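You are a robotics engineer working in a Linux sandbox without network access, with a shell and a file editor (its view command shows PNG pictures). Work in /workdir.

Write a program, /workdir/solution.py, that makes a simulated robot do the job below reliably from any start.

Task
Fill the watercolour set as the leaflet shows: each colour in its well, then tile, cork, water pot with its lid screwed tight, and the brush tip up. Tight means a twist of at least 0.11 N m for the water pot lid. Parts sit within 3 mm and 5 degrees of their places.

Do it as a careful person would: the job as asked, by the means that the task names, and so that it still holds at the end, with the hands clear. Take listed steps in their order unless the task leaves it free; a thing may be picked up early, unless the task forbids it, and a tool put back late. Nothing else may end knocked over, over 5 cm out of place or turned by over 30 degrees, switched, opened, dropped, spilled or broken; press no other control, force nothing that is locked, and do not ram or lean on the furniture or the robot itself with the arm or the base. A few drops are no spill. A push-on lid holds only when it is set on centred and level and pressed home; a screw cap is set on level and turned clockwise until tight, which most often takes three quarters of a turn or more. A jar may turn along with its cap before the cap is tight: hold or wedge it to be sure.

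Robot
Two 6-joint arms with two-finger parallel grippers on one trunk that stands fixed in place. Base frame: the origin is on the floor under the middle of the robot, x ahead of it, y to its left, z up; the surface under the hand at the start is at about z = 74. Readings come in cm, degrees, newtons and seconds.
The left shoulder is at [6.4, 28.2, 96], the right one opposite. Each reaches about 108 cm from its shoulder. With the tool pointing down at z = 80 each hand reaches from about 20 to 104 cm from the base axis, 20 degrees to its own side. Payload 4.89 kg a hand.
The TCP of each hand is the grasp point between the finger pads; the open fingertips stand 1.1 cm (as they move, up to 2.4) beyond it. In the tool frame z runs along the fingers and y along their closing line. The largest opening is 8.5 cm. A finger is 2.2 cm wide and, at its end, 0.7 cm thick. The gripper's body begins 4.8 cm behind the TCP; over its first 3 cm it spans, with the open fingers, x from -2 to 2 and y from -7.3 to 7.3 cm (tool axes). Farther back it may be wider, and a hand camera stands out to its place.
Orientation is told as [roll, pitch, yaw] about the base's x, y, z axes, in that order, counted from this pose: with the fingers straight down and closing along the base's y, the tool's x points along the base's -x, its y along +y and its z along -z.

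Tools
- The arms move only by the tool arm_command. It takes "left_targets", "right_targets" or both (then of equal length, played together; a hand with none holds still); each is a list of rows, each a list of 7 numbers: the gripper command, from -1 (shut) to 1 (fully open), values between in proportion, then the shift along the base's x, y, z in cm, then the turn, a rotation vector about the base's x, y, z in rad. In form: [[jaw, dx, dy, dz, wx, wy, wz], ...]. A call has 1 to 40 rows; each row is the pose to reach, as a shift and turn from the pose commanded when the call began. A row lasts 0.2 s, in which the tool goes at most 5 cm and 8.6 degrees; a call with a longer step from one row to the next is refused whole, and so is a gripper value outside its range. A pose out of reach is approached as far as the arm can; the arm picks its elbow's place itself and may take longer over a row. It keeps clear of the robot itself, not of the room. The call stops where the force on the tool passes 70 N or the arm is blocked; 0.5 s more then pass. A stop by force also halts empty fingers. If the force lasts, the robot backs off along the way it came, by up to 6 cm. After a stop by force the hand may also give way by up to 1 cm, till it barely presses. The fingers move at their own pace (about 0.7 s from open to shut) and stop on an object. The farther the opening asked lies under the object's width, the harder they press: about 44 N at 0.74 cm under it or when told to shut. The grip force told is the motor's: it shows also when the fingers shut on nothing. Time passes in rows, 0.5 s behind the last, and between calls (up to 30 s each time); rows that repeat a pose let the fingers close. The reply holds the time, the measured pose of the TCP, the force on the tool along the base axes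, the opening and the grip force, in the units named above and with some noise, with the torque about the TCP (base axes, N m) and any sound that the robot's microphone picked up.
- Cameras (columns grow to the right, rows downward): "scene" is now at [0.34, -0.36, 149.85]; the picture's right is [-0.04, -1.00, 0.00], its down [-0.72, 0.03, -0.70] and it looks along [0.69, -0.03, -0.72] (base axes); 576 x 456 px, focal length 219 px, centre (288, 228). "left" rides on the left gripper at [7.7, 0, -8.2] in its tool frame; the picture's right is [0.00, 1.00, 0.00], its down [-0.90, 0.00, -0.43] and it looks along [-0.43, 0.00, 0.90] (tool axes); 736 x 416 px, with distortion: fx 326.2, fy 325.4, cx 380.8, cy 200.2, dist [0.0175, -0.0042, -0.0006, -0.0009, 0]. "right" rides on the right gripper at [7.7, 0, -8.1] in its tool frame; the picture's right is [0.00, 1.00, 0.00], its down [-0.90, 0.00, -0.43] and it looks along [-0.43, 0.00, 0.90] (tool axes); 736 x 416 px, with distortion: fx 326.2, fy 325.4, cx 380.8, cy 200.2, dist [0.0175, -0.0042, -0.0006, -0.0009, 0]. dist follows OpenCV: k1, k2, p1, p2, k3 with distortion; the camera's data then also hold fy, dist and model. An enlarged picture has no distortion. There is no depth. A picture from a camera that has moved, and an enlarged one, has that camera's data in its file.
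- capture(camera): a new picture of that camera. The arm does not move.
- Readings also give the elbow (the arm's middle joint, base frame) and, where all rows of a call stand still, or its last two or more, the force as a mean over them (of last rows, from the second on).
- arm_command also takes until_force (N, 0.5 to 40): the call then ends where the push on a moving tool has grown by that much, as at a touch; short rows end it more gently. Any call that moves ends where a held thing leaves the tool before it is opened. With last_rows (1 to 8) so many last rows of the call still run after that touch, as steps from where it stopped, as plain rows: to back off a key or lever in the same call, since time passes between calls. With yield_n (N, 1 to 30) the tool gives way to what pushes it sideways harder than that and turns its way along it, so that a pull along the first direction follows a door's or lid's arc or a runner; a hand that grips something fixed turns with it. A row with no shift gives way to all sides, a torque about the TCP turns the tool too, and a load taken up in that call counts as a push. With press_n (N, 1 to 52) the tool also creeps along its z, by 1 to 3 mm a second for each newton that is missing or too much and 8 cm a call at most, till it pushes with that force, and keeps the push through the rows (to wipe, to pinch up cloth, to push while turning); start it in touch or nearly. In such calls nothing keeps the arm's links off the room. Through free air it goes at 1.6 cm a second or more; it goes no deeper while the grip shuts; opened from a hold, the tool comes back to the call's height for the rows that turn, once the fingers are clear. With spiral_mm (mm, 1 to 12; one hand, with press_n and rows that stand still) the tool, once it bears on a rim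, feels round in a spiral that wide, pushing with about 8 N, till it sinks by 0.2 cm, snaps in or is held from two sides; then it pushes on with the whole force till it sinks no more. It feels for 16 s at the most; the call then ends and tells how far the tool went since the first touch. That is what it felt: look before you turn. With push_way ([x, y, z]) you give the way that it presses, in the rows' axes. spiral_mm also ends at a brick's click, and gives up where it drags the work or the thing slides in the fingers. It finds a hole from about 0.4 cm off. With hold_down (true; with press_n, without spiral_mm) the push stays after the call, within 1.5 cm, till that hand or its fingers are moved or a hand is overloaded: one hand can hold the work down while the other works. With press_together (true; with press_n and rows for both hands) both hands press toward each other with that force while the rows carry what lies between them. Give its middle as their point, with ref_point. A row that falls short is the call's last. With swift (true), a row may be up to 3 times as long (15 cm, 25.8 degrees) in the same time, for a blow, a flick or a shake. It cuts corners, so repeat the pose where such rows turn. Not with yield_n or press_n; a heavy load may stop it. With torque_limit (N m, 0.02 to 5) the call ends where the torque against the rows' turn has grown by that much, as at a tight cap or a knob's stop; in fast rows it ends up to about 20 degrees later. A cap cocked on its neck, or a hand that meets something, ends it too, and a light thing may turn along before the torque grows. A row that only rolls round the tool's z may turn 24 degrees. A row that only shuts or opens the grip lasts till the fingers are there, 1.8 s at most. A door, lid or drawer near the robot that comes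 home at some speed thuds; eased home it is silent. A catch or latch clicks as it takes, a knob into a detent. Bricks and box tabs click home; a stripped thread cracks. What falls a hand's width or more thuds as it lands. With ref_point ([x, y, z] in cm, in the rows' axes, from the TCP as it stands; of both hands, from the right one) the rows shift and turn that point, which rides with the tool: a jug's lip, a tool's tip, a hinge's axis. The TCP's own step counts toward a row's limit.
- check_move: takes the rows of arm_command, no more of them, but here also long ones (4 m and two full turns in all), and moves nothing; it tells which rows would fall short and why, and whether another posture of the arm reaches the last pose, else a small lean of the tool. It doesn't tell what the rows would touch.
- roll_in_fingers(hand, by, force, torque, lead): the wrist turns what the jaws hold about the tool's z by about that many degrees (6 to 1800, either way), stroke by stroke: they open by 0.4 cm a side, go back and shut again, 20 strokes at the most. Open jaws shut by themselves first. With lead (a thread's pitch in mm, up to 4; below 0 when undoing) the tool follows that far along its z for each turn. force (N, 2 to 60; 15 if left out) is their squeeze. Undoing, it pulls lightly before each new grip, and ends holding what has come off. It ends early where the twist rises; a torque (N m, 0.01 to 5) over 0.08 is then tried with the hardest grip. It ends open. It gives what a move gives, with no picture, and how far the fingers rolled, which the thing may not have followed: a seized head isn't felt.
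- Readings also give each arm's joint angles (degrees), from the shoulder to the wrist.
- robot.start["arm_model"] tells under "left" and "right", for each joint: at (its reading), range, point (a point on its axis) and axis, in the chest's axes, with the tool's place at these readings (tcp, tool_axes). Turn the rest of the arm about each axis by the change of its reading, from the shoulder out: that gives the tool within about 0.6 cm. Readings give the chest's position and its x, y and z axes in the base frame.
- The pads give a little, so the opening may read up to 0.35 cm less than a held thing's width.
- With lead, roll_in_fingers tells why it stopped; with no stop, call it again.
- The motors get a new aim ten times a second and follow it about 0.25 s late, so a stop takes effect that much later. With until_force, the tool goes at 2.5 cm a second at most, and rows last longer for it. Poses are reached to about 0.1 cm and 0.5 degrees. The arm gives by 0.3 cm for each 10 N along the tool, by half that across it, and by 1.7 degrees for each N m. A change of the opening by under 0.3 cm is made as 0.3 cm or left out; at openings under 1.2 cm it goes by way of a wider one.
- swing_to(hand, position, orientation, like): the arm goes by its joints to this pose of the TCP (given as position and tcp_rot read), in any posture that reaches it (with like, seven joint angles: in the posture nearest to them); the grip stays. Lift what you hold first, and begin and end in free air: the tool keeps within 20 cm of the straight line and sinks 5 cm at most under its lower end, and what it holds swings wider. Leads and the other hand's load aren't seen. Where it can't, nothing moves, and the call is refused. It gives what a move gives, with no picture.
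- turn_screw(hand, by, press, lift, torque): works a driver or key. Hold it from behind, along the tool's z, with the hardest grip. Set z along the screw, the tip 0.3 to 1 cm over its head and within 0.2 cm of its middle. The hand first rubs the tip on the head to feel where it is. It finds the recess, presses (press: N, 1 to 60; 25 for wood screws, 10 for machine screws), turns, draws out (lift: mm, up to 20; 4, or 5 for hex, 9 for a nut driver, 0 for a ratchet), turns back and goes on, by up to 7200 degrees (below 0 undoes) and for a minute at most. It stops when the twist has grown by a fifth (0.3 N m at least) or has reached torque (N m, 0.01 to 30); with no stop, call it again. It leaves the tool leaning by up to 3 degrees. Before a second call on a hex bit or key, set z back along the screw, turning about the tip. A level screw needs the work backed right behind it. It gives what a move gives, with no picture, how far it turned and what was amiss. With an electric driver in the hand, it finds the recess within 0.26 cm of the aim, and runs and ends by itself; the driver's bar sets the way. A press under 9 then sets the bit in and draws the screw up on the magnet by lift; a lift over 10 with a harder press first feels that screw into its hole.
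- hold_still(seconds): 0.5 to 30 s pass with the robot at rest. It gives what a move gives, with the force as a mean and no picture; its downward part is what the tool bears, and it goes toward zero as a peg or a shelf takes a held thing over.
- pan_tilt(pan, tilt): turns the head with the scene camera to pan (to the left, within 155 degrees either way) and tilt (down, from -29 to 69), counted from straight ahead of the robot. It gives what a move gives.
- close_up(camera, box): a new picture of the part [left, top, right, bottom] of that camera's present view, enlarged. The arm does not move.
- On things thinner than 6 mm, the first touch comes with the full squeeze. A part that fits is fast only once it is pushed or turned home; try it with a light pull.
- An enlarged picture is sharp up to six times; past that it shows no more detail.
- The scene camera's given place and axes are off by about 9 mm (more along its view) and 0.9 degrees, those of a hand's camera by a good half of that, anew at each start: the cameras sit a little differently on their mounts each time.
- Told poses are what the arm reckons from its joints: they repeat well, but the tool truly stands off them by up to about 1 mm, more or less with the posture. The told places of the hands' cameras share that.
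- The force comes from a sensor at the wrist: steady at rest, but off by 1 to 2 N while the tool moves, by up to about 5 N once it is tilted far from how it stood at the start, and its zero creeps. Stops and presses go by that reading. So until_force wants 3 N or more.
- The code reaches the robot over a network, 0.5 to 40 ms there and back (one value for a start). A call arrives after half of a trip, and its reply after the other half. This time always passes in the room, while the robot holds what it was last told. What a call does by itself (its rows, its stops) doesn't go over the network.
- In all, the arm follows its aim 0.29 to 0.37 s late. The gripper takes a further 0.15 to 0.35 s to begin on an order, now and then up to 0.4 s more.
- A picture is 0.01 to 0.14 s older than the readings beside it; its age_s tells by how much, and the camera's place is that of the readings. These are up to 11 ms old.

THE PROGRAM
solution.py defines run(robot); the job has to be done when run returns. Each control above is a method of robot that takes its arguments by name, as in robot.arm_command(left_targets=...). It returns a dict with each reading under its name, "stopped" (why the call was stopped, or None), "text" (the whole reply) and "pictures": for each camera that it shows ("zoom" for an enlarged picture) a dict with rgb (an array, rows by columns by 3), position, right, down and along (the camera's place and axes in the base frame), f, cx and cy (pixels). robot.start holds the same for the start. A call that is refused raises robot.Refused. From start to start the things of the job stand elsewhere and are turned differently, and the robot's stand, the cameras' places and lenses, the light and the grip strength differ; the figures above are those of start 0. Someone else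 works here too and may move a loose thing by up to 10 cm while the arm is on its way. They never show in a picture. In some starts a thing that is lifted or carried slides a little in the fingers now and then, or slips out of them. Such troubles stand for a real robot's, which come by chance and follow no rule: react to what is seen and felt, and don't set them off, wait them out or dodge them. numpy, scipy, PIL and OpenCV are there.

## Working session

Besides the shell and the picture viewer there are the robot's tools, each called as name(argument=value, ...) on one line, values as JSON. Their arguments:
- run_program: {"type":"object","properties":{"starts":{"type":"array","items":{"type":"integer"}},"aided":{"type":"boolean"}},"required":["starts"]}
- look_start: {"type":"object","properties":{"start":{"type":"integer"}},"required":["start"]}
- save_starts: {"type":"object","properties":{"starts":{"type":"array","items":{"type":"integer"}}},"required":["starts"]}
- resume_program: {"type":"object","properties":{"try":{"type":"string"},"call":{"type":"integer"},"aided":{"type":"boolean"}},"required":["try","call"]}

Start 0 reads:
clock: 0.0
left_position: [66.9, 30.51, 106.53]
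left_tcp_rot: [0.0, 0.0, 0.1]
left_contact_force: [0.0, 0.0, 0.0]
left_moment: [0.0, 0.0, 0.0]
left_grip_width: 8.52
left_grasp_force: 0.0
left_joint angles: [-1.8, 16.1, 0.0, 82.8, 99.0, 90.0, -1.7]
left_elbow: [17.82, 41.7, 136.8]
right_position: [61.61, -31.07, 104.18]
right_tcp_rot: [0.0, 0.0, 0.0]
right_contact_force: [0.0, 0.0, 0.0]
right_moment: [0.0, 0.0, 0.0]
right_grip_width: 8.52
right_grasp_force: 0.1
right_joint angles: [-2.6, 9.5, 0.0, 94.6, 104.1, 90.0, -2.6]
right_elbow: [13.08, -41.6, 137.9]
chest position: [-0.01, 0.01, 95.99]
chest axes: [[1.0, 0.0004, 0.0], [-0.0004, 1.0, 0.0], [0.0, 0.0, 1.0]]
head pan, tilt: [-2.3, 45.9]
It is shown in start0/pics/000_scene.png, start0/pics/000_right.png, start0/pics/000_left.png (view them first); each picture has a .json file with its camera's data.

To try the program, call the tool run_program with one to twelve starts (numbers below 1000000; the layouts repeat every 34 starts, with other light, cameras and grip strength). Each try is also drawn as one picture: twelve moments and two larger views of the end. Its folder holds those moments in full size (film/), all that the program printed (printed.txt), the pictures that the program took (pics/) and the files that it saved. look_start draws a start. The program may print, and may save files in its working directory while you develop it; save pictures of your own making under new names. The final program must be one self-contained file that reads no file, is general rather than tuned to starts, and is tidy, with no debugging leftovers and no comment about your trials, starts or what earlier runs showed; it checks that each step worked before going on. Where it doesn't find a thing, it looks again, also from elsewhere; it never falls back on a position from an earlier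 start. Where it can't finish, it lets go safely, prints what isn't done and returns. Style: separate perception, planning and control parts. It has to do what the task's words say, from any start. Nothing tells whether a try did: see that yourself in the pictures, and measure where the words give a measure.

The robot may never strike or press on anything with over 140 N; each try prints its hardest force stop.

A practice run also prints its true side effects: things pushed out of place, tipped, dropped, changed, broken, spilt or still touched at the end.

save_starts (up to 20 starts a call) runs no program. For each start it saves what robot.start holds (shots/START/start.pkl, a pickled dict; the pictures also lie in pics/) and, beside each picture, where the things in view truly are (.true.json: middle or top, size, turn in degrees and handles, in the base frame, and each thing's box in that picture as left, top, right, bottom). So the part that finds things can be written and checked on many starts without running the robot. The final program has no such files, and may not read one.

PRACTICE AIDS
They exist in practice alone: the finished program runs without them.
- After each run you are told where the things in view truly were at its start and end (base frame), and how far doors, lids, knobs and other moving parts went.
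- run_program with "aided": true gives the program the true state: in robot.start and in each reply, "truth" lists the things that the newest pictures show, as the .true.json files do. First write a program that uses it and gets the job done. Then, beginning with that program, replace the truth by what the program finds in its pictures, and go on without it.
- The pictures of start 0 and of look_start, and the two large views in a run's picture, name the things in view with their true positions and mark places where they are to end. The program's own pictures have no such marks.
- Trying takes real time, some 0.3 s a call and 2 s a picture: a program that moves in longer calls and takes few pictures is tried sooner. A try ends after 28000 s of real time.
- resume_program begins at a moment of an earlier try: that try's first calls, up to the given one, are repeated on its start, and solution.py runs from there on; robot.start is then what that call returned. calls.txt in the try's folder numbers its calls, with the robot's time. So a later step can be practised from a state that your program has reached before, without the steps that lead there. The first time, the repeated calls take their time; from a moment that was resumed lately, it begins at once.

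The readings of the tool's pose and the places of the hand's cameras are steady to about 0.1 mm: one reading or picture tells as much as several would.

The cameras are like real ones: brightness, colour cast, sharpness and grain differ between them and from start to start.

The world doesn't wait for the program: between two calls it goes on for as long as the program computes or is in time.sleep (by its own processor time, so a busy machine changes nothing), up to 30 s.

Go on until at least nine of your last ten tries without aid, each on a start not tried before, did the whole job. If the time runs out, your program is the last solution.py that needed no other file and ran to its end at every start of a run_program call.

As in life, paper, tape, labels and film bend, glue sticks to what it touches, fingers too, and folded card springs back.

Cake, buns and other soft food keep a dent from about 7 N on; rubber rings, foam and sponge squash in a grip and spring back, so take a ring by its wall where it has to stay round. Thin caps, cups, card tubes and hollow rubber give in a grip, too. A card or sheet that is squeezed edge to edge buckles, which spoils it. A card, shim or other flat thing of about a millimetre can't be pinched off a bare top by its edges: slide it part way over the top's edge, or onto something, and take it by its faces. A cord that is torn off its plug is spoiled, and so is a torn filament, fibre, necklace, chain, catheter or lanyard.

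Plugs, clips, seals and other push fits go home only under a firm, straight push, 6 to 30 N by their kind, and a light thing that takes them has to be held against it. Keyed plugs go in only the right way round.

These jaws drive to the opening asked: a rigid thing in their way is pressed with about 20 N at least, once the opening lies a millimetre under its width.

```bash
cd /workdir; ls -laR . | head -50; nproc; free -g; python3 -V; pip list 2>/dev/null
```

```text
.:
total 16
drwxr-xr-x  4 agent agent 4096 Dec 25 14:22 .
drwxr-xr-x 22 root  root  4096 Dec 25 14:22 ..
drwxr-xr-x  2 agent agent 4096 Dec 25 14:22 pics
drwxr-xr-x  3 agent agent 4096 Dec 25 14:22 start0

./pics:
total 8
drwxr-xr-x 2 agent agent 4096 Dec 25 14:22 .
drwxr-xr-x 4 agent agent 4096 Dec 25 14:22 ..

./start0:
total 12
drwxr-xr-x 3 agent agent 4096 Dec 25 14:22 .
drwxr-xr-x 4 agent agent 4096 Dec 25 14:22 ..
drwxr-xr-x 2 agent agent 4096 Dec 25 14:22 pics

./start0/pics:
total 1196
drwxr-xr-x 2 agent agent   4096 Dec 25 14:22 .
drwxr-xr-x 3 agent agent   4096 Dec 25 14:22 ..
-rw-r--r-- 1 agent agent    274 Jan  1  1970 000_left.json
-rw-r--r-- 1 agent agent 423027 Jan  1  1970 000_left.png
-rw-r--r-- 1 agent agent    272 Jan  1  1970 000_right.json
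-rw-r--r-- 1 agent agent 392965 Jan  1  1970 000_right.png
-rw-r--r-- 1 agent agent    195 Jan  1  1970 000_scene.json
-rw-r--r-- 1 agent agent 382699 Jan  1  1970 000_scene.png
2
               total        used        free      shared  buff/cache   available
Mem:               3           0           3           0           0           3
Swap:              0           0           0
Python 3.13.15
```

View /workdir/start0/pics/000_scene.png

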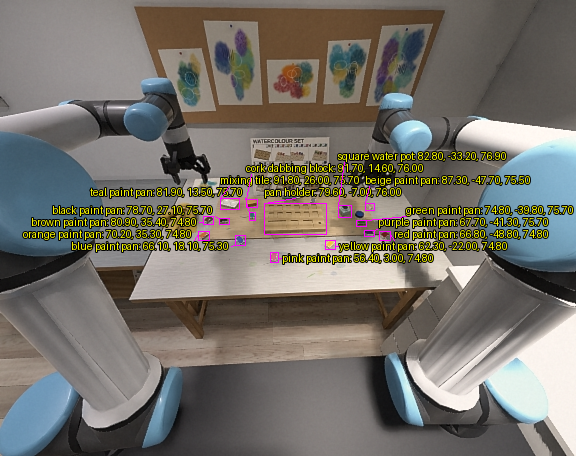

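View /workdir/start0/pics/000_right.png

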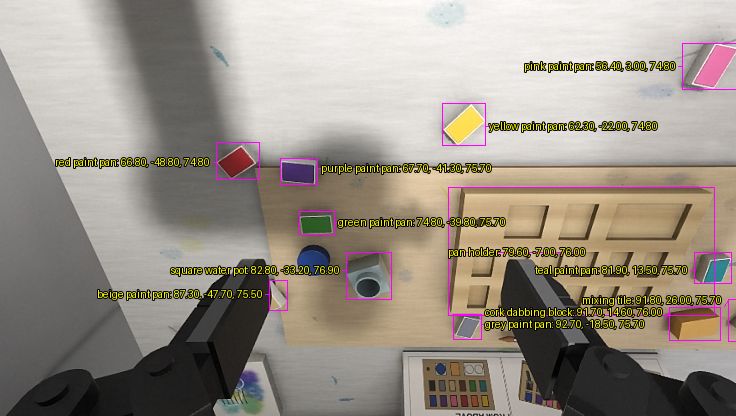

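View /workdir/start0/pics/000_left.png

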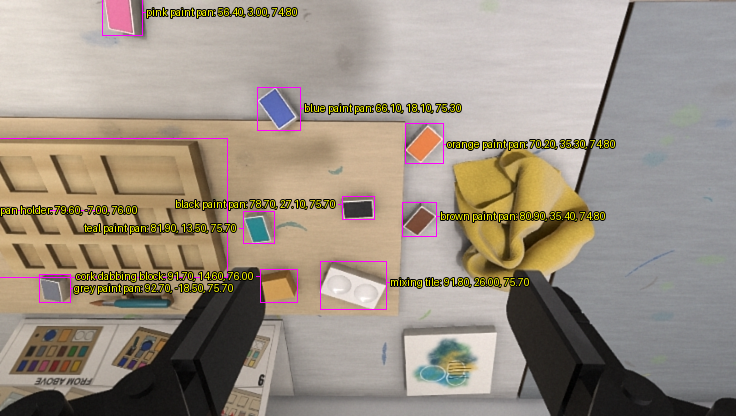

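save_starts(starts=[0,1,2,3,4,5,6,7,8,9,10,11,12,13,14,15,16,17,18,19])

```text
shots/0: start.pkl, pics/000_scene.true.json, pics/000_right.true.json, pics/000_left.true.json
shots/1: start.pkl, pics/000_scene.true.json, pics/000_right.true.json, pics/000_left.true.json
shots/2: start.pkl, pics/000_scene.true.json, pics/000_right.true.json, pics/000_left.true.json
shots/3: start.pkl, pics/000_scene.true.json, pics/000_right.true.json, pics/000_left.true.json
shots/4: start.pkl, pics/000_scene.true.json, pics/000_right.true.json, pics/000_left.true.json
shots/5: start.pkl, pics/000_scene.true.json, pics/000_right.true.json, pics/000_left.true.json
shots/6: start.pkl, pics/000_scene.true.json, pics/000_right.true.json, pics/000_left.true.json
shots/7: start.pkl, pics/000_scene.true.json, pics/000_right.true.json, pics/000_left.true.json
shots/8: start.pkl, pics/000_scene.true.json, pics/000_right.true.json, pics/000_left.true.json
shots/9: start.pkl, pics/000_scene.true.json, pics/000_right.true.json, pics/000_left.true.json
shots/10: start.pkl, pics/000_scene.true.json, pics/000_right.true.json, pics/000_left.true.json
shots/11: start.pkl, pics/000_scene.true.json, pics/000_right.true.json, pics/000_left.true.json
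shots/12: start.pkl, pics/000_scene.true.json, pics/000_right.true.json, pics/000_left.true.json
shots/13: start.pkl, pics/000_scene.true.json, pics/000_right.true.json, pics/000_left.true.json
shots/14: start.pkl, pics/000_scene.true.json, pics/000_right.true.json, pics/000_left.true.json
shots/15: start.pkl, pics/000_scene.true.json, pics/000_right.true.json, pics/000_left.true.json
shots/16: start.pkl, pics/000_scene.true.json, pics/000_right.true.json, pics/000_left.true.json
shots/17: start.pkl, pics/000_scene.true.json, pics/000_right.true.json, pics/000_left.true.json
shots/18: start.pkl, pics/000_scene.true.json, pics/000_right.true.json, pics/000_left.true.json
shots/19: start.pkl, pics/000_scene.true.json, pics/000_right.true.json, pics/000_left.true.json
```

```bash
cd /workdir; cat start0/pics/*.json; python3 -c "
import numpy, scipy, cv2, PIL; print(numpy.__version__, scipy.__version__, cv2.__version__, PIL.__version__)"; python3 -c "import matplotlib"; python3 -c "import sklearn"; python3 -c "import torch"; which gcc g++
```

```text
{"position": [59.15, 30.52, 114.75], "right": [-0.0009, 1.0, -0.0002], "down": [0.9025, 0.0009, 0.4307], "along": [0.4307, 0.0002, -0.9025], "f": 326.2, "cx": 380.8, "cy": 200.2, "fy": 325.4, "dist": [0.0175, -0.0042, -0.0006, -0.0009, 0], "model": "radial", "age_s": 0.036}{"position": [53.99, -31.12, 112.35], "right": [-0.0006, 1.0, 0.0004], "down": [0.9024, 0.0004, 0.431], "along": [0.431, 0.0005, -0.9024], "f": 326.2, "cx": 380.8, "cy": 200.2, "fy": 325.4, "dist": [0.0175, -0.0042, -0.0006, -0.0009, 0], "model": "radial", "age_s": 0.046}{"position": [0.34, -0.36, 149.85], "right": [-0.0397, -0.9992, 0.0], "down": [-0.7179, 0.0285, -0.6955], "along": [0.695, -0.0276, -0.7185], "f": 219.1, "cx": 288.0, "cy": 228.0, "age_s": 0.018}2.3.5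 1.16.1 4.12.0 12.3.0Traceback (most recent call last):
  File "<string>", line 1, in <module>
    import matplotlib
ModuleNotFoundError: No module named 'matplotlib'
Traceback (most recent call last):
  File "<string>", line 1, in <module>
    import sklearn
ModuleNotFoundError: No module named 'sklearn'
Traceback (most recent call last):
  File "<string>", line 1, in <module>
    import torch
ModuleNotFoundError: No module named 'torch'
which: no gcc in (/usr/local/sbin:/usr/local/bin:/usr/sbin:/usr/bin:/sbin:/bin)
which: no g++ in (/usr/local/sbin:/usr/local/bin:/usr/sbin:/usr/bin:/sbin:/bin)
```

```bash
cd /workdir; ls -R shots/0; cat shots/0/pics/000_scene.true.json; echo; cat shots/0/pics/000_right.true.json; python3 -c "
import pickle
s=pickle.load(open('shots/0/start.pkl','rb'))
for k,v in s.items():
    if k=='pictures':
        for c,p in v.items(): print(c,{a:(b if a!='rgb' else b.shape) for a,b in p.items()})
    else: print(k,repr(v))
"
```

```text
shots/0:
pics
start.pkl

shots/0/pics:
000_left.json
000_left.png
000_left.true.json
000_right.json
000_right.png
000_right.true.json
000_scene.json
000_scene.png
000_scene.true.json
{"time_s": 0.0, "things": [{"name": "pan holder", "centre": [79.6, -7.0, 76.0], "size": [29.0, 19.0, 2.2], "yaw": -90.0, "tilt": 0, "foot_top_z": [74.9, 77.1], "box": [264, 203, 326, 234]}, {"name": "yellow paint pan", "centre": [62.3, -22.0, 74.8], "size": [2.6, 4.0, 1.6], "yaw": -135.0, "tilt": 0, "foot_top_z": [74.0, 75.5], "box": [325, 240, 335, 249]}, {"name": "orange paint pan", "centre": [70.2, 35.3, 74.8], "size": [2.6, 4.0, 1.6], "yaw": 50.0, "tilt": 0, "foot_top_z": [74.0, 75.5], "box": [198, 231, 209, 240]}, {"name": "red paint pan", "centre": [66.8, -48.8, 74.8], "size": [2.6, 4.0, 1.6], "yaw": 32.0, "tilt": 0, "foot_top_z":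 [74.0, 75.5], "box": [379, 231, 390, 240]}, {"name": "pink paint pan", "centre": [56.4, 3.0, 74.8], "size": [2.6, 4.0, 1.6], "yaw": -101.0, "tilt": 0, "foot_top_z": [74.0, 75.5], "box": [270, 252, 278, 262]}, {"name": "purple paint pan", "centre": [67.7, -41.3, 75.7], "size": [2.6, 4.0, 1.6], "yaw": 174.0, "tilt": 0, "foot_top_z": [74.9, 76.4], "box": [364, 230, 374, 236]}, {"name": "blue paint pan", "centre": [66.1, 18.1, 75.3], "size": [2.6, 4.0, 1.6], "yaw": 124.0, "tilt": 15, "foot_top_z": [74.0, 76.7], "box": [235, 235, 245, 245]}, {"name": "teal paint pan", "centre": [81.9, 13.5, 75.7], "size": [2.6, 4.0, 1.6], "yaw": -82.0, "tilt": 0, "foot_top_z": [74.9, 76.4], "box": [249, 212, 255, 220]}, {"name": "green paint pan", "centre": [74.8, -39.8, 75.7], "size": [2.6, 4.0, 1.6], "yaw": -178.0, "tilt": 0, "foot_top_z": [74.9, 76.4], "box": [356, 220, 366, 226]}, {"name": "brown paint pan", "centre": [80.9, 35.4, 74.8], "size": [2.6, 4.0, 1.6], "yaw": -126.0, "tilt": 0, "foot_top_z": [74.0, 75.5], "box": [203, 216, 213, 224]}, {"name": "beige paint pan", "centre": [87.3, -47.7, 75.5], "size": [2.6, 4.0, 1.6], "yaw": -53.0, "tilt": 21, "foot_top_z": [74.0, 77.0], "box": [365, 203, 374, 210]}, {"name": "grey paint pan", "centre": [92.7, -18.5, 75.7], "size": [2.6, 4.0, 1.6], "yaw": 75.0, "tilt": 0, "foot_top_z": [74.9, 76.4]}, {"name": "black paint pan", "centre": [78.7, 27.1, 75.7], "size": [2.6, 4.0, 1.6], "yaw": 4.0, "tilt": 0, "foot_top_z": [74.9, 76.4], "box": [219, 218, 229, 224]}, {"name": "mixing tile", "centre": [91.8, 26.0, 75.7], "size": [8.6, 5.0, 1.6], "yaw": -112.0, "tilt": 0, "foot_top_z": [74.9, 76.5], "box": [220, 198, 239, 209]}, {"name": "cork dabbing block", "centre": [91.7, 14.6, 76.0], "size": [3.6, 5.0, 2.2], "yaw": 14.0, "tilt": 0, "foot_top_z": [74.9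, 77.1], "box": [246, 199, 257, 207]}, {"name": "square water pot", "centre": [82.8, -33.2, 76.9], "size": [4.6, 4.6, 4.1], "yaw": -160.0, "tilt": 0, "foot_top_z": [74.9, 79.0], "box": [338, 205, 351, 217]}]}
{"time_s": 0.0, "things": [{"name": "pan holder", "centre": [79.6, -7.0, 76.0], "size": [29.0, 19.0, 2.2], "yaw": -90.0, "tilt": 0, "foot_top_z": [74.9, 77.1], "box": [448, 187, 714, 315]}, {"name": "yellow paint pan", "centre": [62.3, -22.0, 74.8], "size": [2.6, 4.0, 1.6], "yaw": -135.0, "tilt": 0, "foot_top_z": [74.0, 75.5], "box": [442, 103, 485, 145]}, {"name": "orange paint pan", "centre": [70.2, 35.3, 74.8], "size": [2.6, 4.0, 1.6], "yaw": 50.0, "tilt": 0, "foot_top_z": [74.0, 75.5]}, {"name": "red paint pan", "centre": [66.8, -48.8, 74.8], "size": [2.6, 4.0, 1.6], "yaw": 32.0, "tilt": 0, "foot_top_z": [74.0, 75.5], "box": [216, 142, 259, 179]}, {"name": "pink paint pan", "centre": [56.4, 3.0, 74.8], "size": [2.6, 4.0, 1.6], "yaw": -101.0, "tilt": 0, "foot_top_z": [74.0, 75.5], "box": [682, 43, 738, 89]}, {"name": "purple paint pan", "centre": [67.7, -41.3, 75.7], "size": [2.6, 4.0, 1.6], "yaw": 174.0, "tilt": 0, "foot_top_z": [74.9, 76.4], "box": [280, 158, 317, 184]}, {"name": "blue paint pan", "centre": [66.1, 18.1, 75.3], "size": [2.6, 4.0, 1.6], "yaw": 124.0, "tilt": 15, "foot_top_z": [74.0, 76.7]}, {"name": "teal paint pan", "centre": [81.9, 13.5, 75.7], "size": [2.6, 4.0, 1.6], "yaw": -82.0, "tilt": 0, "foot_top_z": [74.9, 76.4], "box": [694, 252, 731, 283]}, {"name": "green paint pan", "centre": [74.8, -39.8, 75.7], "size": [2.6, 4.0, 1.6], "yaw": -178.0, "tilt": 0, "foot_top_z": [74.9, 76.4], "box": [299, 211, 334, 234]}, {"name": "brown paint pan", "centre": [80.9, 35.4, 74.8], "size": [2.6, 4.0, 1.6], "yaw": -126.0, "tilt": 0, "foot_top_z": [74.0, 75.5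]}, {"name": "beige paint pan", "centre": [87.3, -47.7, 75.5], "size": [2.6, 4.0, 1.6], "yaw": -53.0, "tilt": 21, "foot_top_z": [74.0, 77.0], "box": [269, 280, 287, 310]}, {"name": "grey paint pan", "centre": [92.7, -18.5, 75.7], "size": [2.6, 4.0, 1.6], "yaw": 75.0, "tilt": 0, "foot_top_z": [74.9, 76.4], "box": [453, 314, 481, 339]}, {"name": "black paint pan", "centre": [78.7, 27.1, 75.7], "size": [2.6, 4.0, 1.6], "yaw": 4.0, "tilt": 0, "foot_top_z": [74.9, 76.4]}, {"name": "mixing tile", "centre": [91.8, 26.0, 75.7], "size": [8.6, 5.0, 1.6], "yaw": -112.0, "tilt": 0, "foot_top_z": [74.9, 76.5], "box": [728, 299, 769, 341]}, {"name": "cork dabbing block", "centre": [91.7, 14.6, 76.0], "size": [3.6, 5.0, 2.2], "yaw": 14.0, "tilt": 0, "foot_top_z": [74.9, 77.1], "box": [669, 307, 720, 340]}, {"name": "square water pot", "centre": [82.8, -33.2, 76.9], "size": [4.6, 4.6, 4.1], "yaw": -160.0, "tilt": 0, "foot_top_z": [74.9, 79.0], "box": [346, 252, 391, 299]}]}stopped None
text 'clock: 0.0\nleft_position: [66.9, 30.51, 106.53]\nleft_tcp_rot: [0.0, 0.0, 0.1]\nleft_contact_force: [0.0, 0.0, 0.0]\nleft_moment: [0.0, 0.0, 0.0]\nleft_grip_width: 8.52\nleft_grasp_force: 0.0\nleft_joint angles: [-1.8, 16.1, 0.0, 82.8, 99.0, 90.0, -1.7]\nleft_elbow: [17.82, 41.7, 136.8]\nright_position: [61.61, -31.07, 104.18]\nright_tcp_rot: [0.0, 0.0, 0.0]\nright_contact_force: [0.0, 0.0, 0.0]\nright_moment: [0.0, 0.0, 0.0]\nright_grip_width: 8.52\nright_grasp_force: 0.1\nright_joint angles: [-2.6, 9.5, 0.0, 94.6, 104.1, 90.0, -2.6]\nright_elbow: [13.08, -41.6, 137.9]\nchest position: [-0.01, 0.01, 95.99]\nchest axes: [[1.0, 0.0004, 0.0], [-0.0004, 1.0, 0.0], [0.0, 0.0, 1.0]]\nhead pan, tilt: [-2.3, 45.9]'
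clock 0.0
left_position [66.9, 30.51, 106.53]
left_tcp_rot [0.0, 0.0, 0.1]
left_contact_force [0.0, 0.0, 0.0]
left_moment [0.0, 0.0, 0.0]
left_grip_width 8.52
left_grasp_force 0.0
left_joint angles [-1.8, 16.1, 0.0, 82.8, 99.0, 90.0, -1.7]
left_elbow [17.82, 41.7, 136.8]
right_position [61.61, -31.07, 104.18]
right_tcp_rot [0.0, 0.0, 0.0]
right_contact_force [0.0, 0.0, 0.0]
right_moment [0.0, 0.0, 0.0]
right_grip_width 8.52
right_grasp_force 0.1
right_joint angles [-2.6, 9.5, 0.0, 94.6, 104.1, 90.0, -2.6]
right_elbow [13.08, -41.6, 137.9]
chest position [-0.01, 0.01, 95.99]
chest axes [[1.0, 0.0004, 0.0], [-0.0004, 1.0, 0.0], [0.0, 0.0, 1.0]]
head pan, tilt [-2.3, 45.9]
scene {'position': array([  0.34,  -0.36, 149.85]), 'right': array([-0.0397, -0.9992,  0.    ]), 'down': array([-0.7179,  0.0285, -0.6955]), 'along': array([ 0.695 , -0.0276, -0.7185]), 'f': 219.1, 'cx': 288.0, 'cy': 228.0, 'age_s': 0.018, 'rgb': (456, 576, 3)}
right {'position': array([ 53.99, -31.12, 112.35]), 'right': array([-6.e-04,  1.e+00,  4.e-04]), 'down': array([9.024e-01, 4.000e-04, 4.310e-01]), 'along': array([ 4.310e-01,  5.000e-04, -9.024e-01]), 'f': 326.2, 'cx': 380.8, 'cy': 200.2, 'fy': 325.4, 'dist': array([ 0.0175, -0.0042, -0.0006, -0.0009,  0.    ]), 'model': 'radial', 'age_s': 0.046, 'rgb': (416, 736, 3)}
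left {'position': array([ 59.15,  30.52, 114.75]), 'right': array([-9.e-04,  1.e+00, -2.e-04]), 'down': array([9.025e-01, 9.000e-04, 4.307e-01]), 'along': array([ 4.307e-01,  2.000e-04, -9.025e-01]), 'f': 326.2, 'cx': 380.8, 'cy': 200.2, 'fy': 325.4, 'dist': array([ 0.0175, -0.0042, -0.0006, -0.0009,  0.    ]), 'model': 'radial', 'age_s': 0.036, 'rgb': (416, 736, 3)}
arm_model {'left': {'at': [-1.79, 16.11, 0.0, 82.84, 98.96, 89.99, -1.75], 'range': [[-170.0, 170.0], [-95.0, 112.0], [0.0, 0.0], [2.0, 164.0], [-66.0, 273.0], [-170.0, 170.0], [-175.0, 175.0]], 'point': [[6.0, 42.0, 0.0], [6.43, 28.21, 0.0], [6.43, 28.21, 0.0], [17.81, 41.67, 40.83], [56.51, 42.88, 34.74], [56.91, 30.18, 34.74], [66.91, 30.49, 24.74]], 'axis': [[0.0, 0.0, -1.0], [-0.0312, 0.9995, 0.0], [0.0, 0.0, 0.0], [-0.0312, 0.9995, 0.0], [0.0312, -0.9995, 0.0], [0.9995, 0.0312, 0.0002], [-0.0002, 0.0002, 1.0]], 'slides': [False, False, False, False, False, False, False], 'tcp': [66.91, 30.49, 10.53], 'tool_axes': [[-1.0, -0.0007, -0.0002], [-0.0007, 1.0, -0.0002], [0.0002, -0.0002, -1.0]]}, 'right': {'at': [-2.61, 9.5, 0.0, 94.59, 104.12, 89.99, -2.61], 'range': [[-170.0, 170.0], [-95.0, 112.0], [0.0, 0.0], [2.0, 164.0], [-66.0, 273.0], [-170.0, 170.0], [-175.0, 175.0]], 'point': [[6.0, -42.0, 0.0], [6.63, -28.21, 0.0], [6.63, -28.21, 0.0], [13.04, -41.62, 41.92], [51.02, -43.35, 32.37], [51.6, -30.66, 32.37], [61.59, -31.11, 22.37]], 'axis': [[0.0, 0.0, 1.0], [0.0455, 0.999, 0.0], [0.0, 0.0, 0.0], [0.0455, 0.999, 0.0], [-0.0455, -0.999, 0.0], [-0.999, 0.0455, -0.0005], [0.0005, 0.0002, -1.0]], 'slides': [False, False, False, False, False, False, False], 'tcp': [61.6, -31.11, 8.17], 'tool_axes': [[-1.0, -0.0001, -0.0005], [-0.0001, 1.0, 0.0002], [0.0005, 0.0002, -1.0]]}}
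```

save_starts(starts=[20,21,22,23,24,25,26,27,28,29,30,31,32,33])

```text
shots/20: start.pkl, pics/000_scene.true.json, pics/000_right.true.json, pics/000_left.true.json
shots/21: start.pkl, pics/000_scene.true.json, pics/000_right.true.json, pics/000_left.true.json
shots/22: start.pkl, pics/000_scene.true.json, pics/000_right.true.json, pics/000_left.true.json
shots/23: start.pkl, pics/000_scene.true.json, pics/000_right.true.json, pics/000_left.true.json
shots/24: start.pkl, pics/000_scene.true.json, pics/000_right.true.json, pics/000_left.true.json
shots/25: start.pkl, pics/000_scene.true.json, pics/000_right.true.json, pics/000_left.true.json
shots/26: start.pkl, pics/000_scene.true.json, pics/000_right.true.json, pics/000_left.true.json
shots/27: start.pkl, pics/000_scene.true.json, pics/000_right.true.json, pics/000_left.true.json
shots/28: start.pkl, pics/000_scene.true.json, pics/000_right.true.json, pics/000_left.true.json
shots/29: start.pkl, pics/000_scene.true.json, pics/000_right.true.json, pics/000_left.true.json
shots/30: start.pkl, pics/000_scene.true.json, pics/000_right.true.json, pics/000_left.true.json
shots/31: start.pkl, pics/000_scene.true.json, pics/000_right.true.json, pics/000_left.true.json
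shots/32: start.pkl, pics/000_scene.true.json, pics/000_right.true.json, pics/000_left.true.json
shots/33: start.pkl, pics/000_scene.true.json, pics/000_right.true.json, pics/000_left.true.json
```

```bash
cd /workdir; cat > solution.py <<'EOF'
import numpy as np, pickle
def run(robot):
    r = robot.close_up(camera="scene", box=[240,125,340,175])
    print(r['text']); print({k:(v if k!='rgb' else v.shape) for k,v in r['pictures']['zoom'].items()})
    r = robot.close_up(camera="scene", box=[190,180,400,270])
    r = robot.close_up(camera="right", box=[400,330,600,416])
    r = robot.close_up(camera="left", box=[30,260,200,330])
    r = robot.close_up(camera="right", box=[270,220,410,320])
    print(r['text']); print({k:(v if k!='rgb' else v.shape) for k,v in r['pictures']['zoom'].items()})
    print(robot.start.get('truth'))
    print(dir(robot))
EOF
python3 - <<'EOF'
import cv2, numpy as np
for part in range(3):
    ims=[]
    for s in range(part*12,min(34,part*12+12)):
        im=cv2.imread(f'/workdir/shots/{s}/pics/000_scene.png')[110:300,150:440]
        im=cv2.resize(im,None,fx=2,fy=2,interpolation=cv2.INTER_CUBIC)
        cv2.putText(im,str(s),(5,25),0,0.9,(0,0,255),2)
        ims.append(im)
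    while len(ims)<12: ims.append(ims[0]*0)
    cv2.imwrite(f'/workdir/pics/scenes{part}.png',np.vstack([np.hstack(ims[i*3:i*3+3]) for i in range(4)]))
EOF
```

```text
(no output)
```

run_program(starts=[0], aided=true)

```text
start 0: the program ran to its end; ended at 0 s after 5 calls; force stops 0; side effects: none; picture: runs/003_start0/film.png
truly, at the start (base frame, cm): pan holder middle [79.6, -7.0, 76.0], turned -90.0 degrees; yellow paint pan middle [62.3, -22.0, 74.8], turned -135.0 degrees; orange paint pan middle [70.2, 35.3, 74.8], turned 50.0 degrees; red paint pan middle [66.8, -48.8, 74.8], turned 32.0 degrees; pink paint pan middle [56.4, 3.0, 74.8], turned -101.0 degrees; purple paint pan middle [67.7, -41.3, 75.7], turned 174.0 degrees; blue paint pan middle [66.1, 18.1, 75.3], turned 124.0 degrees; teal paint pan middle [81.9, 13.5, 75.7], turned -82.0 degrees; green paint pan middle [74.8, -39.8, 75.7], turned -178.0 degrees; brown paint pan middle [80.9, 35.4, 74.8], turned -126.0 degrees; beige paint pan middle [87.3, -47.7, 75.5], turned -53.0 degrees; grey paint pan middle [92.7, -18.5, 75.7], turned 75.0 degrees; black paint pan middle [78.7, 27.1, 75.7], turned 4.0 degrees; mixing tile middle [91.8, 26.0, 75.7], turned -112.0 degrees; cork dabbing block middle [91.7, 14.6, 76.0], turned 14.0 degrees; square water pot middle [82.8, -33.2, 76.9], turned -160.0 degrees
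truly, at the end (base frame, cm): pan holder middle [79.6, -7.0, 76.0], turned -90.0 degrees; yellow paint pan middle [62.3, -22.0, 74.8], turned -135.0 degrees; orange paint pan middle [70.2, 35.3, 74.8], turned 50.0 degrees; red paint pan middle [66.8, -48.8, 74.8], turned 32.0 degrees; pink paint pan middle [56.4, 3.0, 74.8], turned -101.0 degrees; purple paint pan middle [67.7, -41.3, 75.7], turned 174.0 degrees; blue paint pan middle [66.1, 18.1, 75.3], turned 124.0 degrees; teal paint pan middle [81.9, 13.5, 75.7], turned -82.0 degrees; green paint pan middle [74.8, -39.8, 75.7], turned -178.0 degrees; brown paint pan middle [80.9, 35.4, 74.8], turned -126.0 degrees; beige paint pan middle [87.3, -47.7, 75.5], turned -53.0 degrees; grey paint pan middle [92.7, -18.5, 75.7], turned 75.0 degrees; black paint pan middle [78.7, 27.1, 75.7], turned 4.0 degrees; mixing tile middle [91.8, 26.0, 75.7], turned -112.0 degrees; cork dabbing block middle [91.7, 14.6, 76.0], turned 14.0 degrees; square water pot middle [82.8, -33.2, 76.9], turned -160.0 degrees
paint pan', 'centre': [62.3, -22.0, 74.8], 'size': [2.6, 4.0, 1.6], 'yaw': -135.0, 'tilt': 0, 'foot_top_z': [74.0, 75.5]}, {'name': 'orange paint pan', 'centre': [70.2, 35.3, 74.8], 'size': [2.6, 4.0, 1.6], 'yaw': 50.0, 'tilt': 0, 'foot_top_z': [74.0, 75.5]}, {'name': 'red paint pan', 'centre': [66.8, -48.8, 74.8], 'size': [2.6, 4.0, 1.6], 'yaw': 32.0, 'tilt': 0, 'foot_top_z': [74.0, 75.5]}, {'name': 'pink paint pan', 'centre': [56.4, 3.0, 74.8], 'size': [2.6, 4.0, 1.6], 'yaw': -101.0, 'tilt': 0, 'foot_top_z': [74.0, 75.5]}, {'name': 'purple paint pan', 'centre': [67.7, -41.3, 75.7], 'size': [2.6, 4.0, 1.6], 'yaw': 174.0, 'tilt': 0, 'foot_top_z': [74.9, 76.4]}, {'name': 'blue paint pan', 'centre': [66.1, 18.1, 75.3], 'size':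 [2.6, 4.0, 1.6], 'yaw': 124.0, 'tilt': 15, 'foot_top_z': [74.0, 76.7]}, {'name': 'teal paint pan', 'centre': [81.9, 13.5, 75.7], 'size': [2.6, 4.0, 1.6], 'yaw': -82.0, 'tilt': 0, 'foot_top_z': [74.9, 76.4]}, {'name': 'green paint pan', 'centre': [74.8, -39.8, 75.7], 'size': [2.6, 4.0, 1.6], 'yaw': -178.0, 'tilt': 0, 'foot_top_z': [74.9, 76.4]}, {'name': 'brown paint pan', 'centre': [80.9, 35.4, 74.8], 'size': [2.6, 4.0, 1.6], 'yaw': -126.0, 'tilt': 0, 'foot_top_z': [74.0, 75.5]}, {'name': 'beige paint pan', 'centre': [87.3, -47.7, 75.5], 'size': [2.6, 4.0, 1.6], 'yaw': -53.0, 'tilt': 21, 'foot_top_z': [74.0, 77.0]}, {'name': 'grey paint pan', 'centre': [92.7, -18.5, 75.7], 'size': [2.6, 4.0, 1.6], 'yaw': 75.0, 'tilt': 0, 'foot_top_z': [74.9, 76.4]}, {'name': 'black paint pan', 'centre': [78.7, 27.1, 75.7], 'size': [2.6, 4.0, 1.6], 'yaw': 4.0, 'tilt': 0, 'foot_top_z': [74.9, 76.4]}, {'name': 'mixing tile', 'centre': [91.8, 26.0, 75.7], 'size': [8.6, 5.0, 1.6], 'yaw': -112.0, 'tilt': 0, 'foot_top_z': [74.9, 76.5]}, {'name': 'cork dabbing block', 'centre': [91.7, 14.6, 76.0], 'size': [3.6, 5.0, 2.2], 'yaw': 14.0, 'tilt': 0, 'foot_top_z': [74.9, 77.1]}, {'name': 'square water pot', 'centre': [82.8, -33.2, 76.9], 'size': [4.6, 4.6, 4.1], 'yaw': -160.0, 'tilt': 0, 'foot_top_z': [74.9, 79.0]}]
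['Refused', '__class__', '__delattr__', '__dict__', '__dir__', '__doc__', '__eq__', '__firstlineno__', '__format__', '__ge__', '__getattr__', '__getattribute__', '__getstate__', '__gt__', '__hash__', '__init__', '__init_subclass__', '__le__', '__lt__', '__module__', '__ne__', '__new__', '__reduce__', '__reduce_ex__', '__repr__', '__setattr__', '__sizeof__', '__static_attributes__', '__str__', '__subclasshook__', '__weakref__', '_answer', '_n', 'start']
```

View /workdir/pics/scenes0.png

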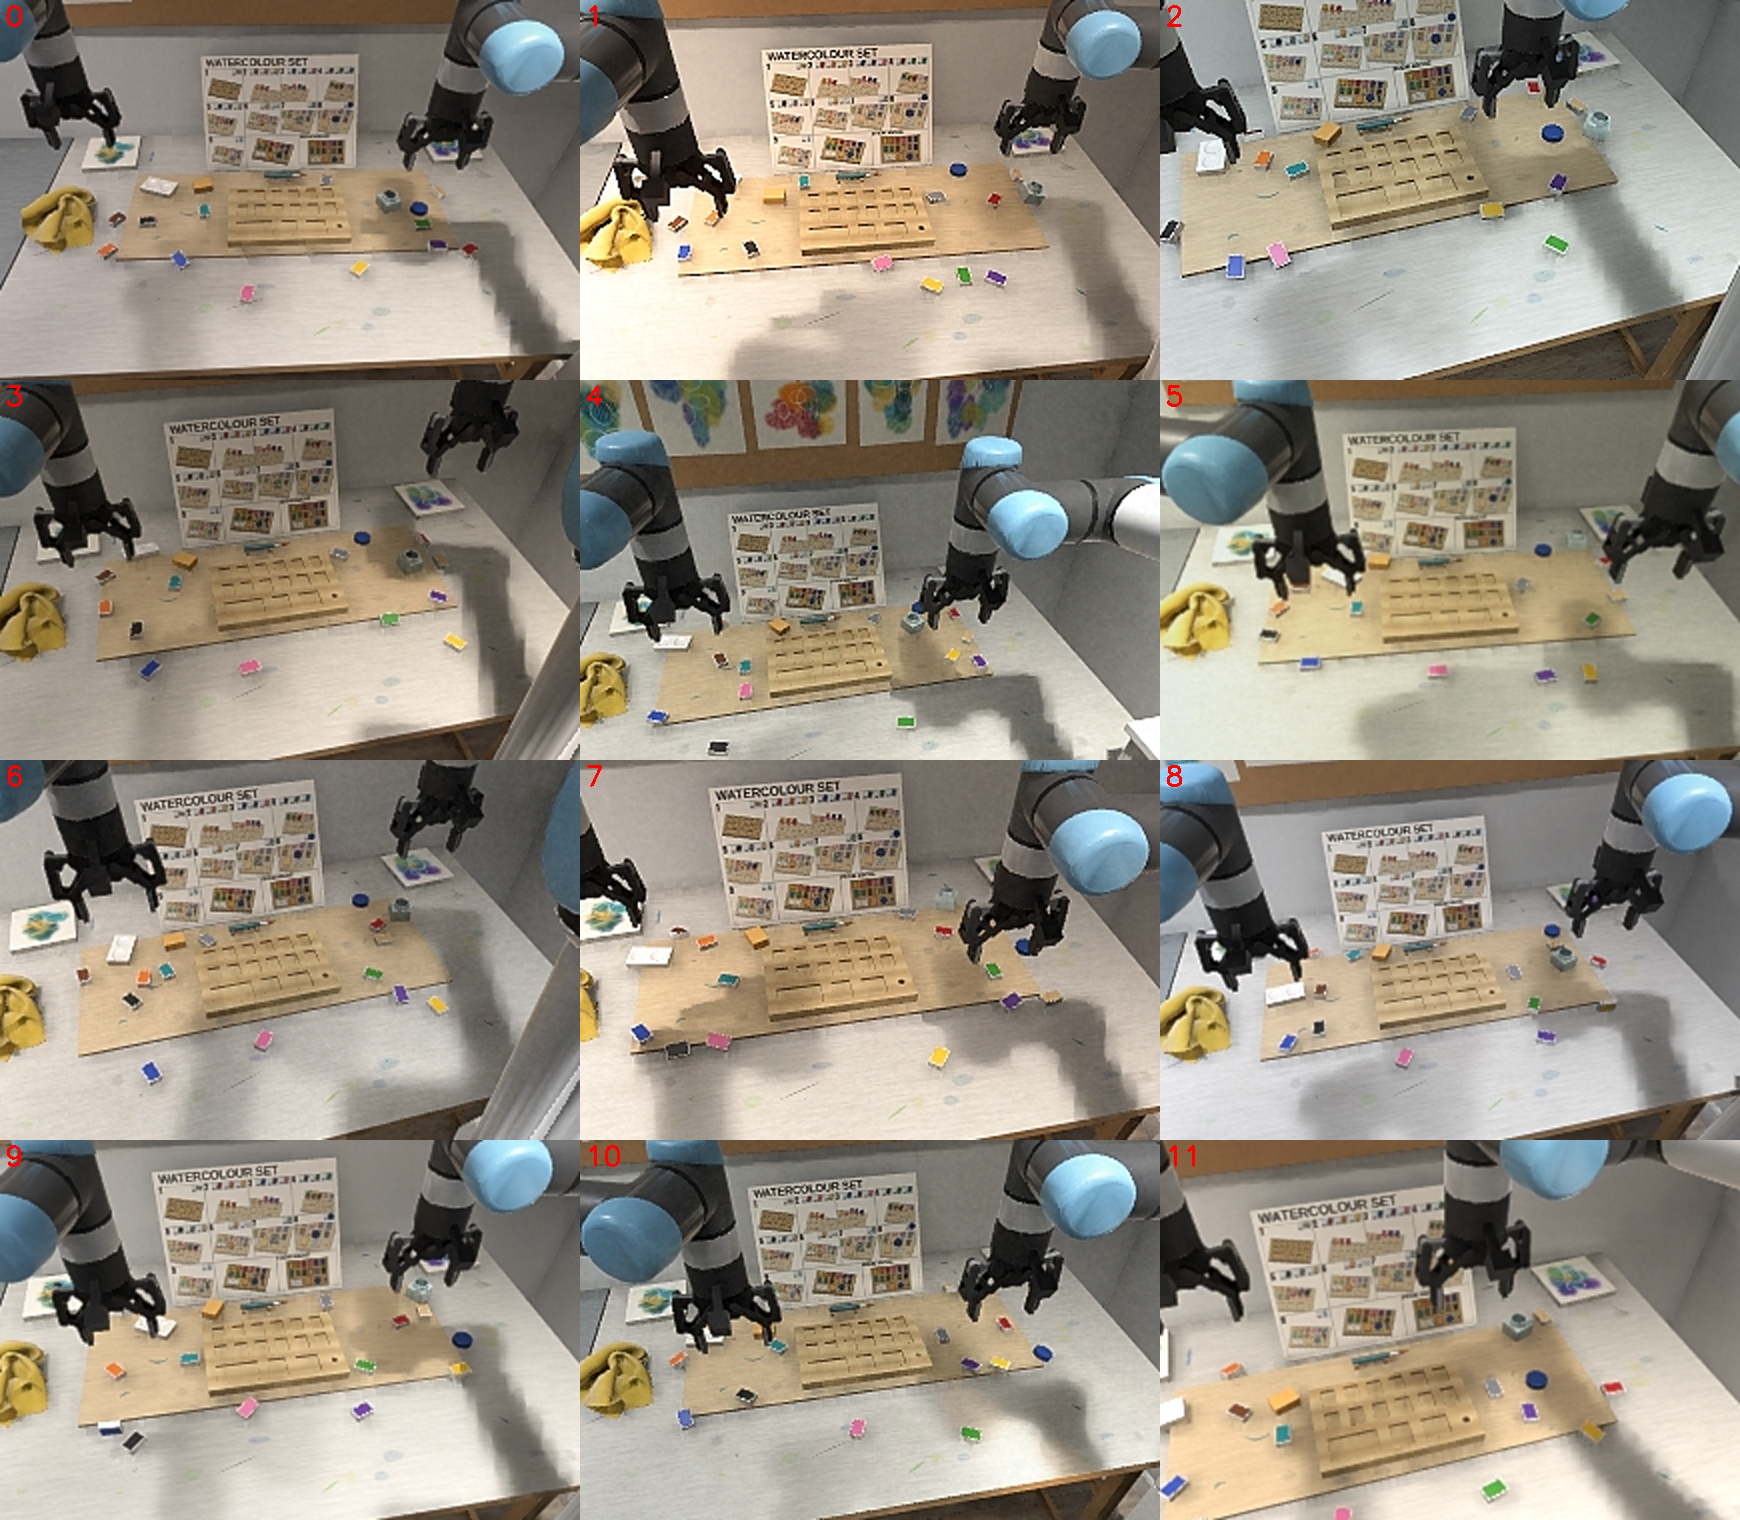

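```bash
cd /workdir; ls -R runs/003_start0; head -c 2500 runs/003_start0/printed.txt; cat runs/003_start0/calls.txt
```

```text
runs/003_start0:
calls.txt
film
film.png
pics
printed.txt
solution.py

runs/003_start0/film:
00_0s.png
01_0s.png
02_0s.png
03_0s.png
04_0s.png
05_0s.png
06_0s.png
07_0s.png
08_0s.png
09_0s.png
10_0s.png
11_0s.png

runs/003_start0/pics:
000_left.json
000_left.png
000_right.json
000_right.png
000_scene.json
000_scene.png
001_zoom.json
001_zoom.png
002_zoom.json
002_zoom.png
003_zoom.json
003_zoom.png
004_zoom.json
004_zoom.png
005_zoom.json
005_zoom.png
5.76 times; it has an f, cx and cy of its own
{'position': array([  0.34,  -0.35, 149.85]), 'right': array([-0.04  , -0.9992,  0.    ]), 'down': array([-0.7179,  0.0287, -0.6955]), 'along': array([ 0.695 , -0.0278, -0.7185]), 'f': 1262.3, 'cx': 276.5, 'cy': 677.3, 'age_s': 0.035, 'rgb': (456, 576, 3)}
4.16 times; it has an f, cx and cy of its own
{'position': array([ 53.97, -31.16, 112.35]), 'right': array([-2.e-04,  1.e+00,  6.e-04]), 'down': array([ 9.025e-01, -1.000e-04,  4.308e-01]), 'along': array([ 4.308e-01,  6.000e-04, -9.025e-01]), 'f': 1356.2, 'cx': 536.9, 'cy': -82.6, 'age_s': 0.042, 'rgb': (416, 736, 3)}
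[{'name': 'pan holder', 'centre': [79.6, -7.0, 76.0], 'size': [29.0, 19.0, 2.2], 'yaw': -90.0, 'tilt': 0, 'foot_top_z': [74.9, 77.1]}, {'name': 'yellow paint pan', 'centre': [62.3, -22.0, 74.8], 'size': [2.6, 4.0, 1.6], 'yaw': -135.0, 'tilt': 0, 'foot_top_z': [74.0, 75.5]}, {'name': 'orange paint pan', 'centre': [70.2, 35.3, 74.8], 'size': [2.6, 4.0, 1.6], 'yaw': 50.0, 'tilt': 0, 'foot_top_z': [74.0, 75.5]}, {'name': 'red paint pan', 'centre': [66.8, -48.8, 74.8], 'size': [2.6, 4.0, 1.6], 'yaw': 32.0, 'tilt': 0, 'foot_top_z': [74.0, 75.5]}, {'name': 'pink paint pan', 'centre': [56.4, 3.0, 74.8], 'size': [2.6, 4.0, 1.6], 'yaw': -101.0, 'tilt': 0, 'foot_top_z': [74.0, 75.5]}, {'name': 'purple paint pan', 'centre': [67.7, -41.3, 75.7], 'size': [2.6, 4.0, 1.6], 'yaw': 174.0, 'tilt': 0, 'foot_top_z': [74.9, 76.4]}, {'name': 'blue paint pan', 'centre': [66.1, 18.1, 75.3], 'size': [2.6, 4.0, 1.6], 'yaw': 124.0, 'tilt': 15, 'foot_top_z': [74.0, 76.7]}, {'name': 'teal paint pan', 'centre': [81.9, 13.5, 75.7], 'size': [2.6, 4.0, 1.6], 'yaw': -82.0, 'tilt': 0, 'foot_top_z': [74.9, 76.4]}, {'name': 'green paint pan', 'centre': [74.8, -39.8, 75.7], 'size': [2.6, 4.0, 1.6], 'yaw': -178.0, 'tilt': 0, 'foot_top_z': [74.9, 76.4]}, {'name': 'brown paint pan', 'centre': [80.9, 35.4, 74.8], 'size': [2.6, 4.0, 1.6], 'yaw': -126.0, 'tilt': 0, 'foot_top_z': [74.0, 75.5]}, {'name': 'beige paint pan', 'centre': [87.3, -47.7, 75.5], 'size': [2.6, 4.0, 1.6], 'yaw': -53.0, 'tilt': 21, 'foot_top_z': [74.0, 77.0]}, {'name': 'grey paint pan', 'centre': [92.7, -18.5, 75.7], 'size': [2.6, 4.0, 1.6], 'yaw': 75.0, 'tilt': 0, 'foot_top_z': [74.9, 76.4]}, {'name': 'black paint pan', 'centre': [78.7, 27.1, 75.7], 'size': [2.6, 4.0, 1.6], 'yaw': 4.0, 'tilt': 0, 'foot_top_z': [74.9, 76.4]}, {'name': 'mixing tile',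 'centre': [91.8, 26.0, 75.7], 'size': [8.6, 5.0, 1.6], 'yaw': -112.0, 1 0.1 s close_up
2 0.1 s close_up
3 0.1 s close_up
4 0.2 s close_up
5 0.2 s close_up
```

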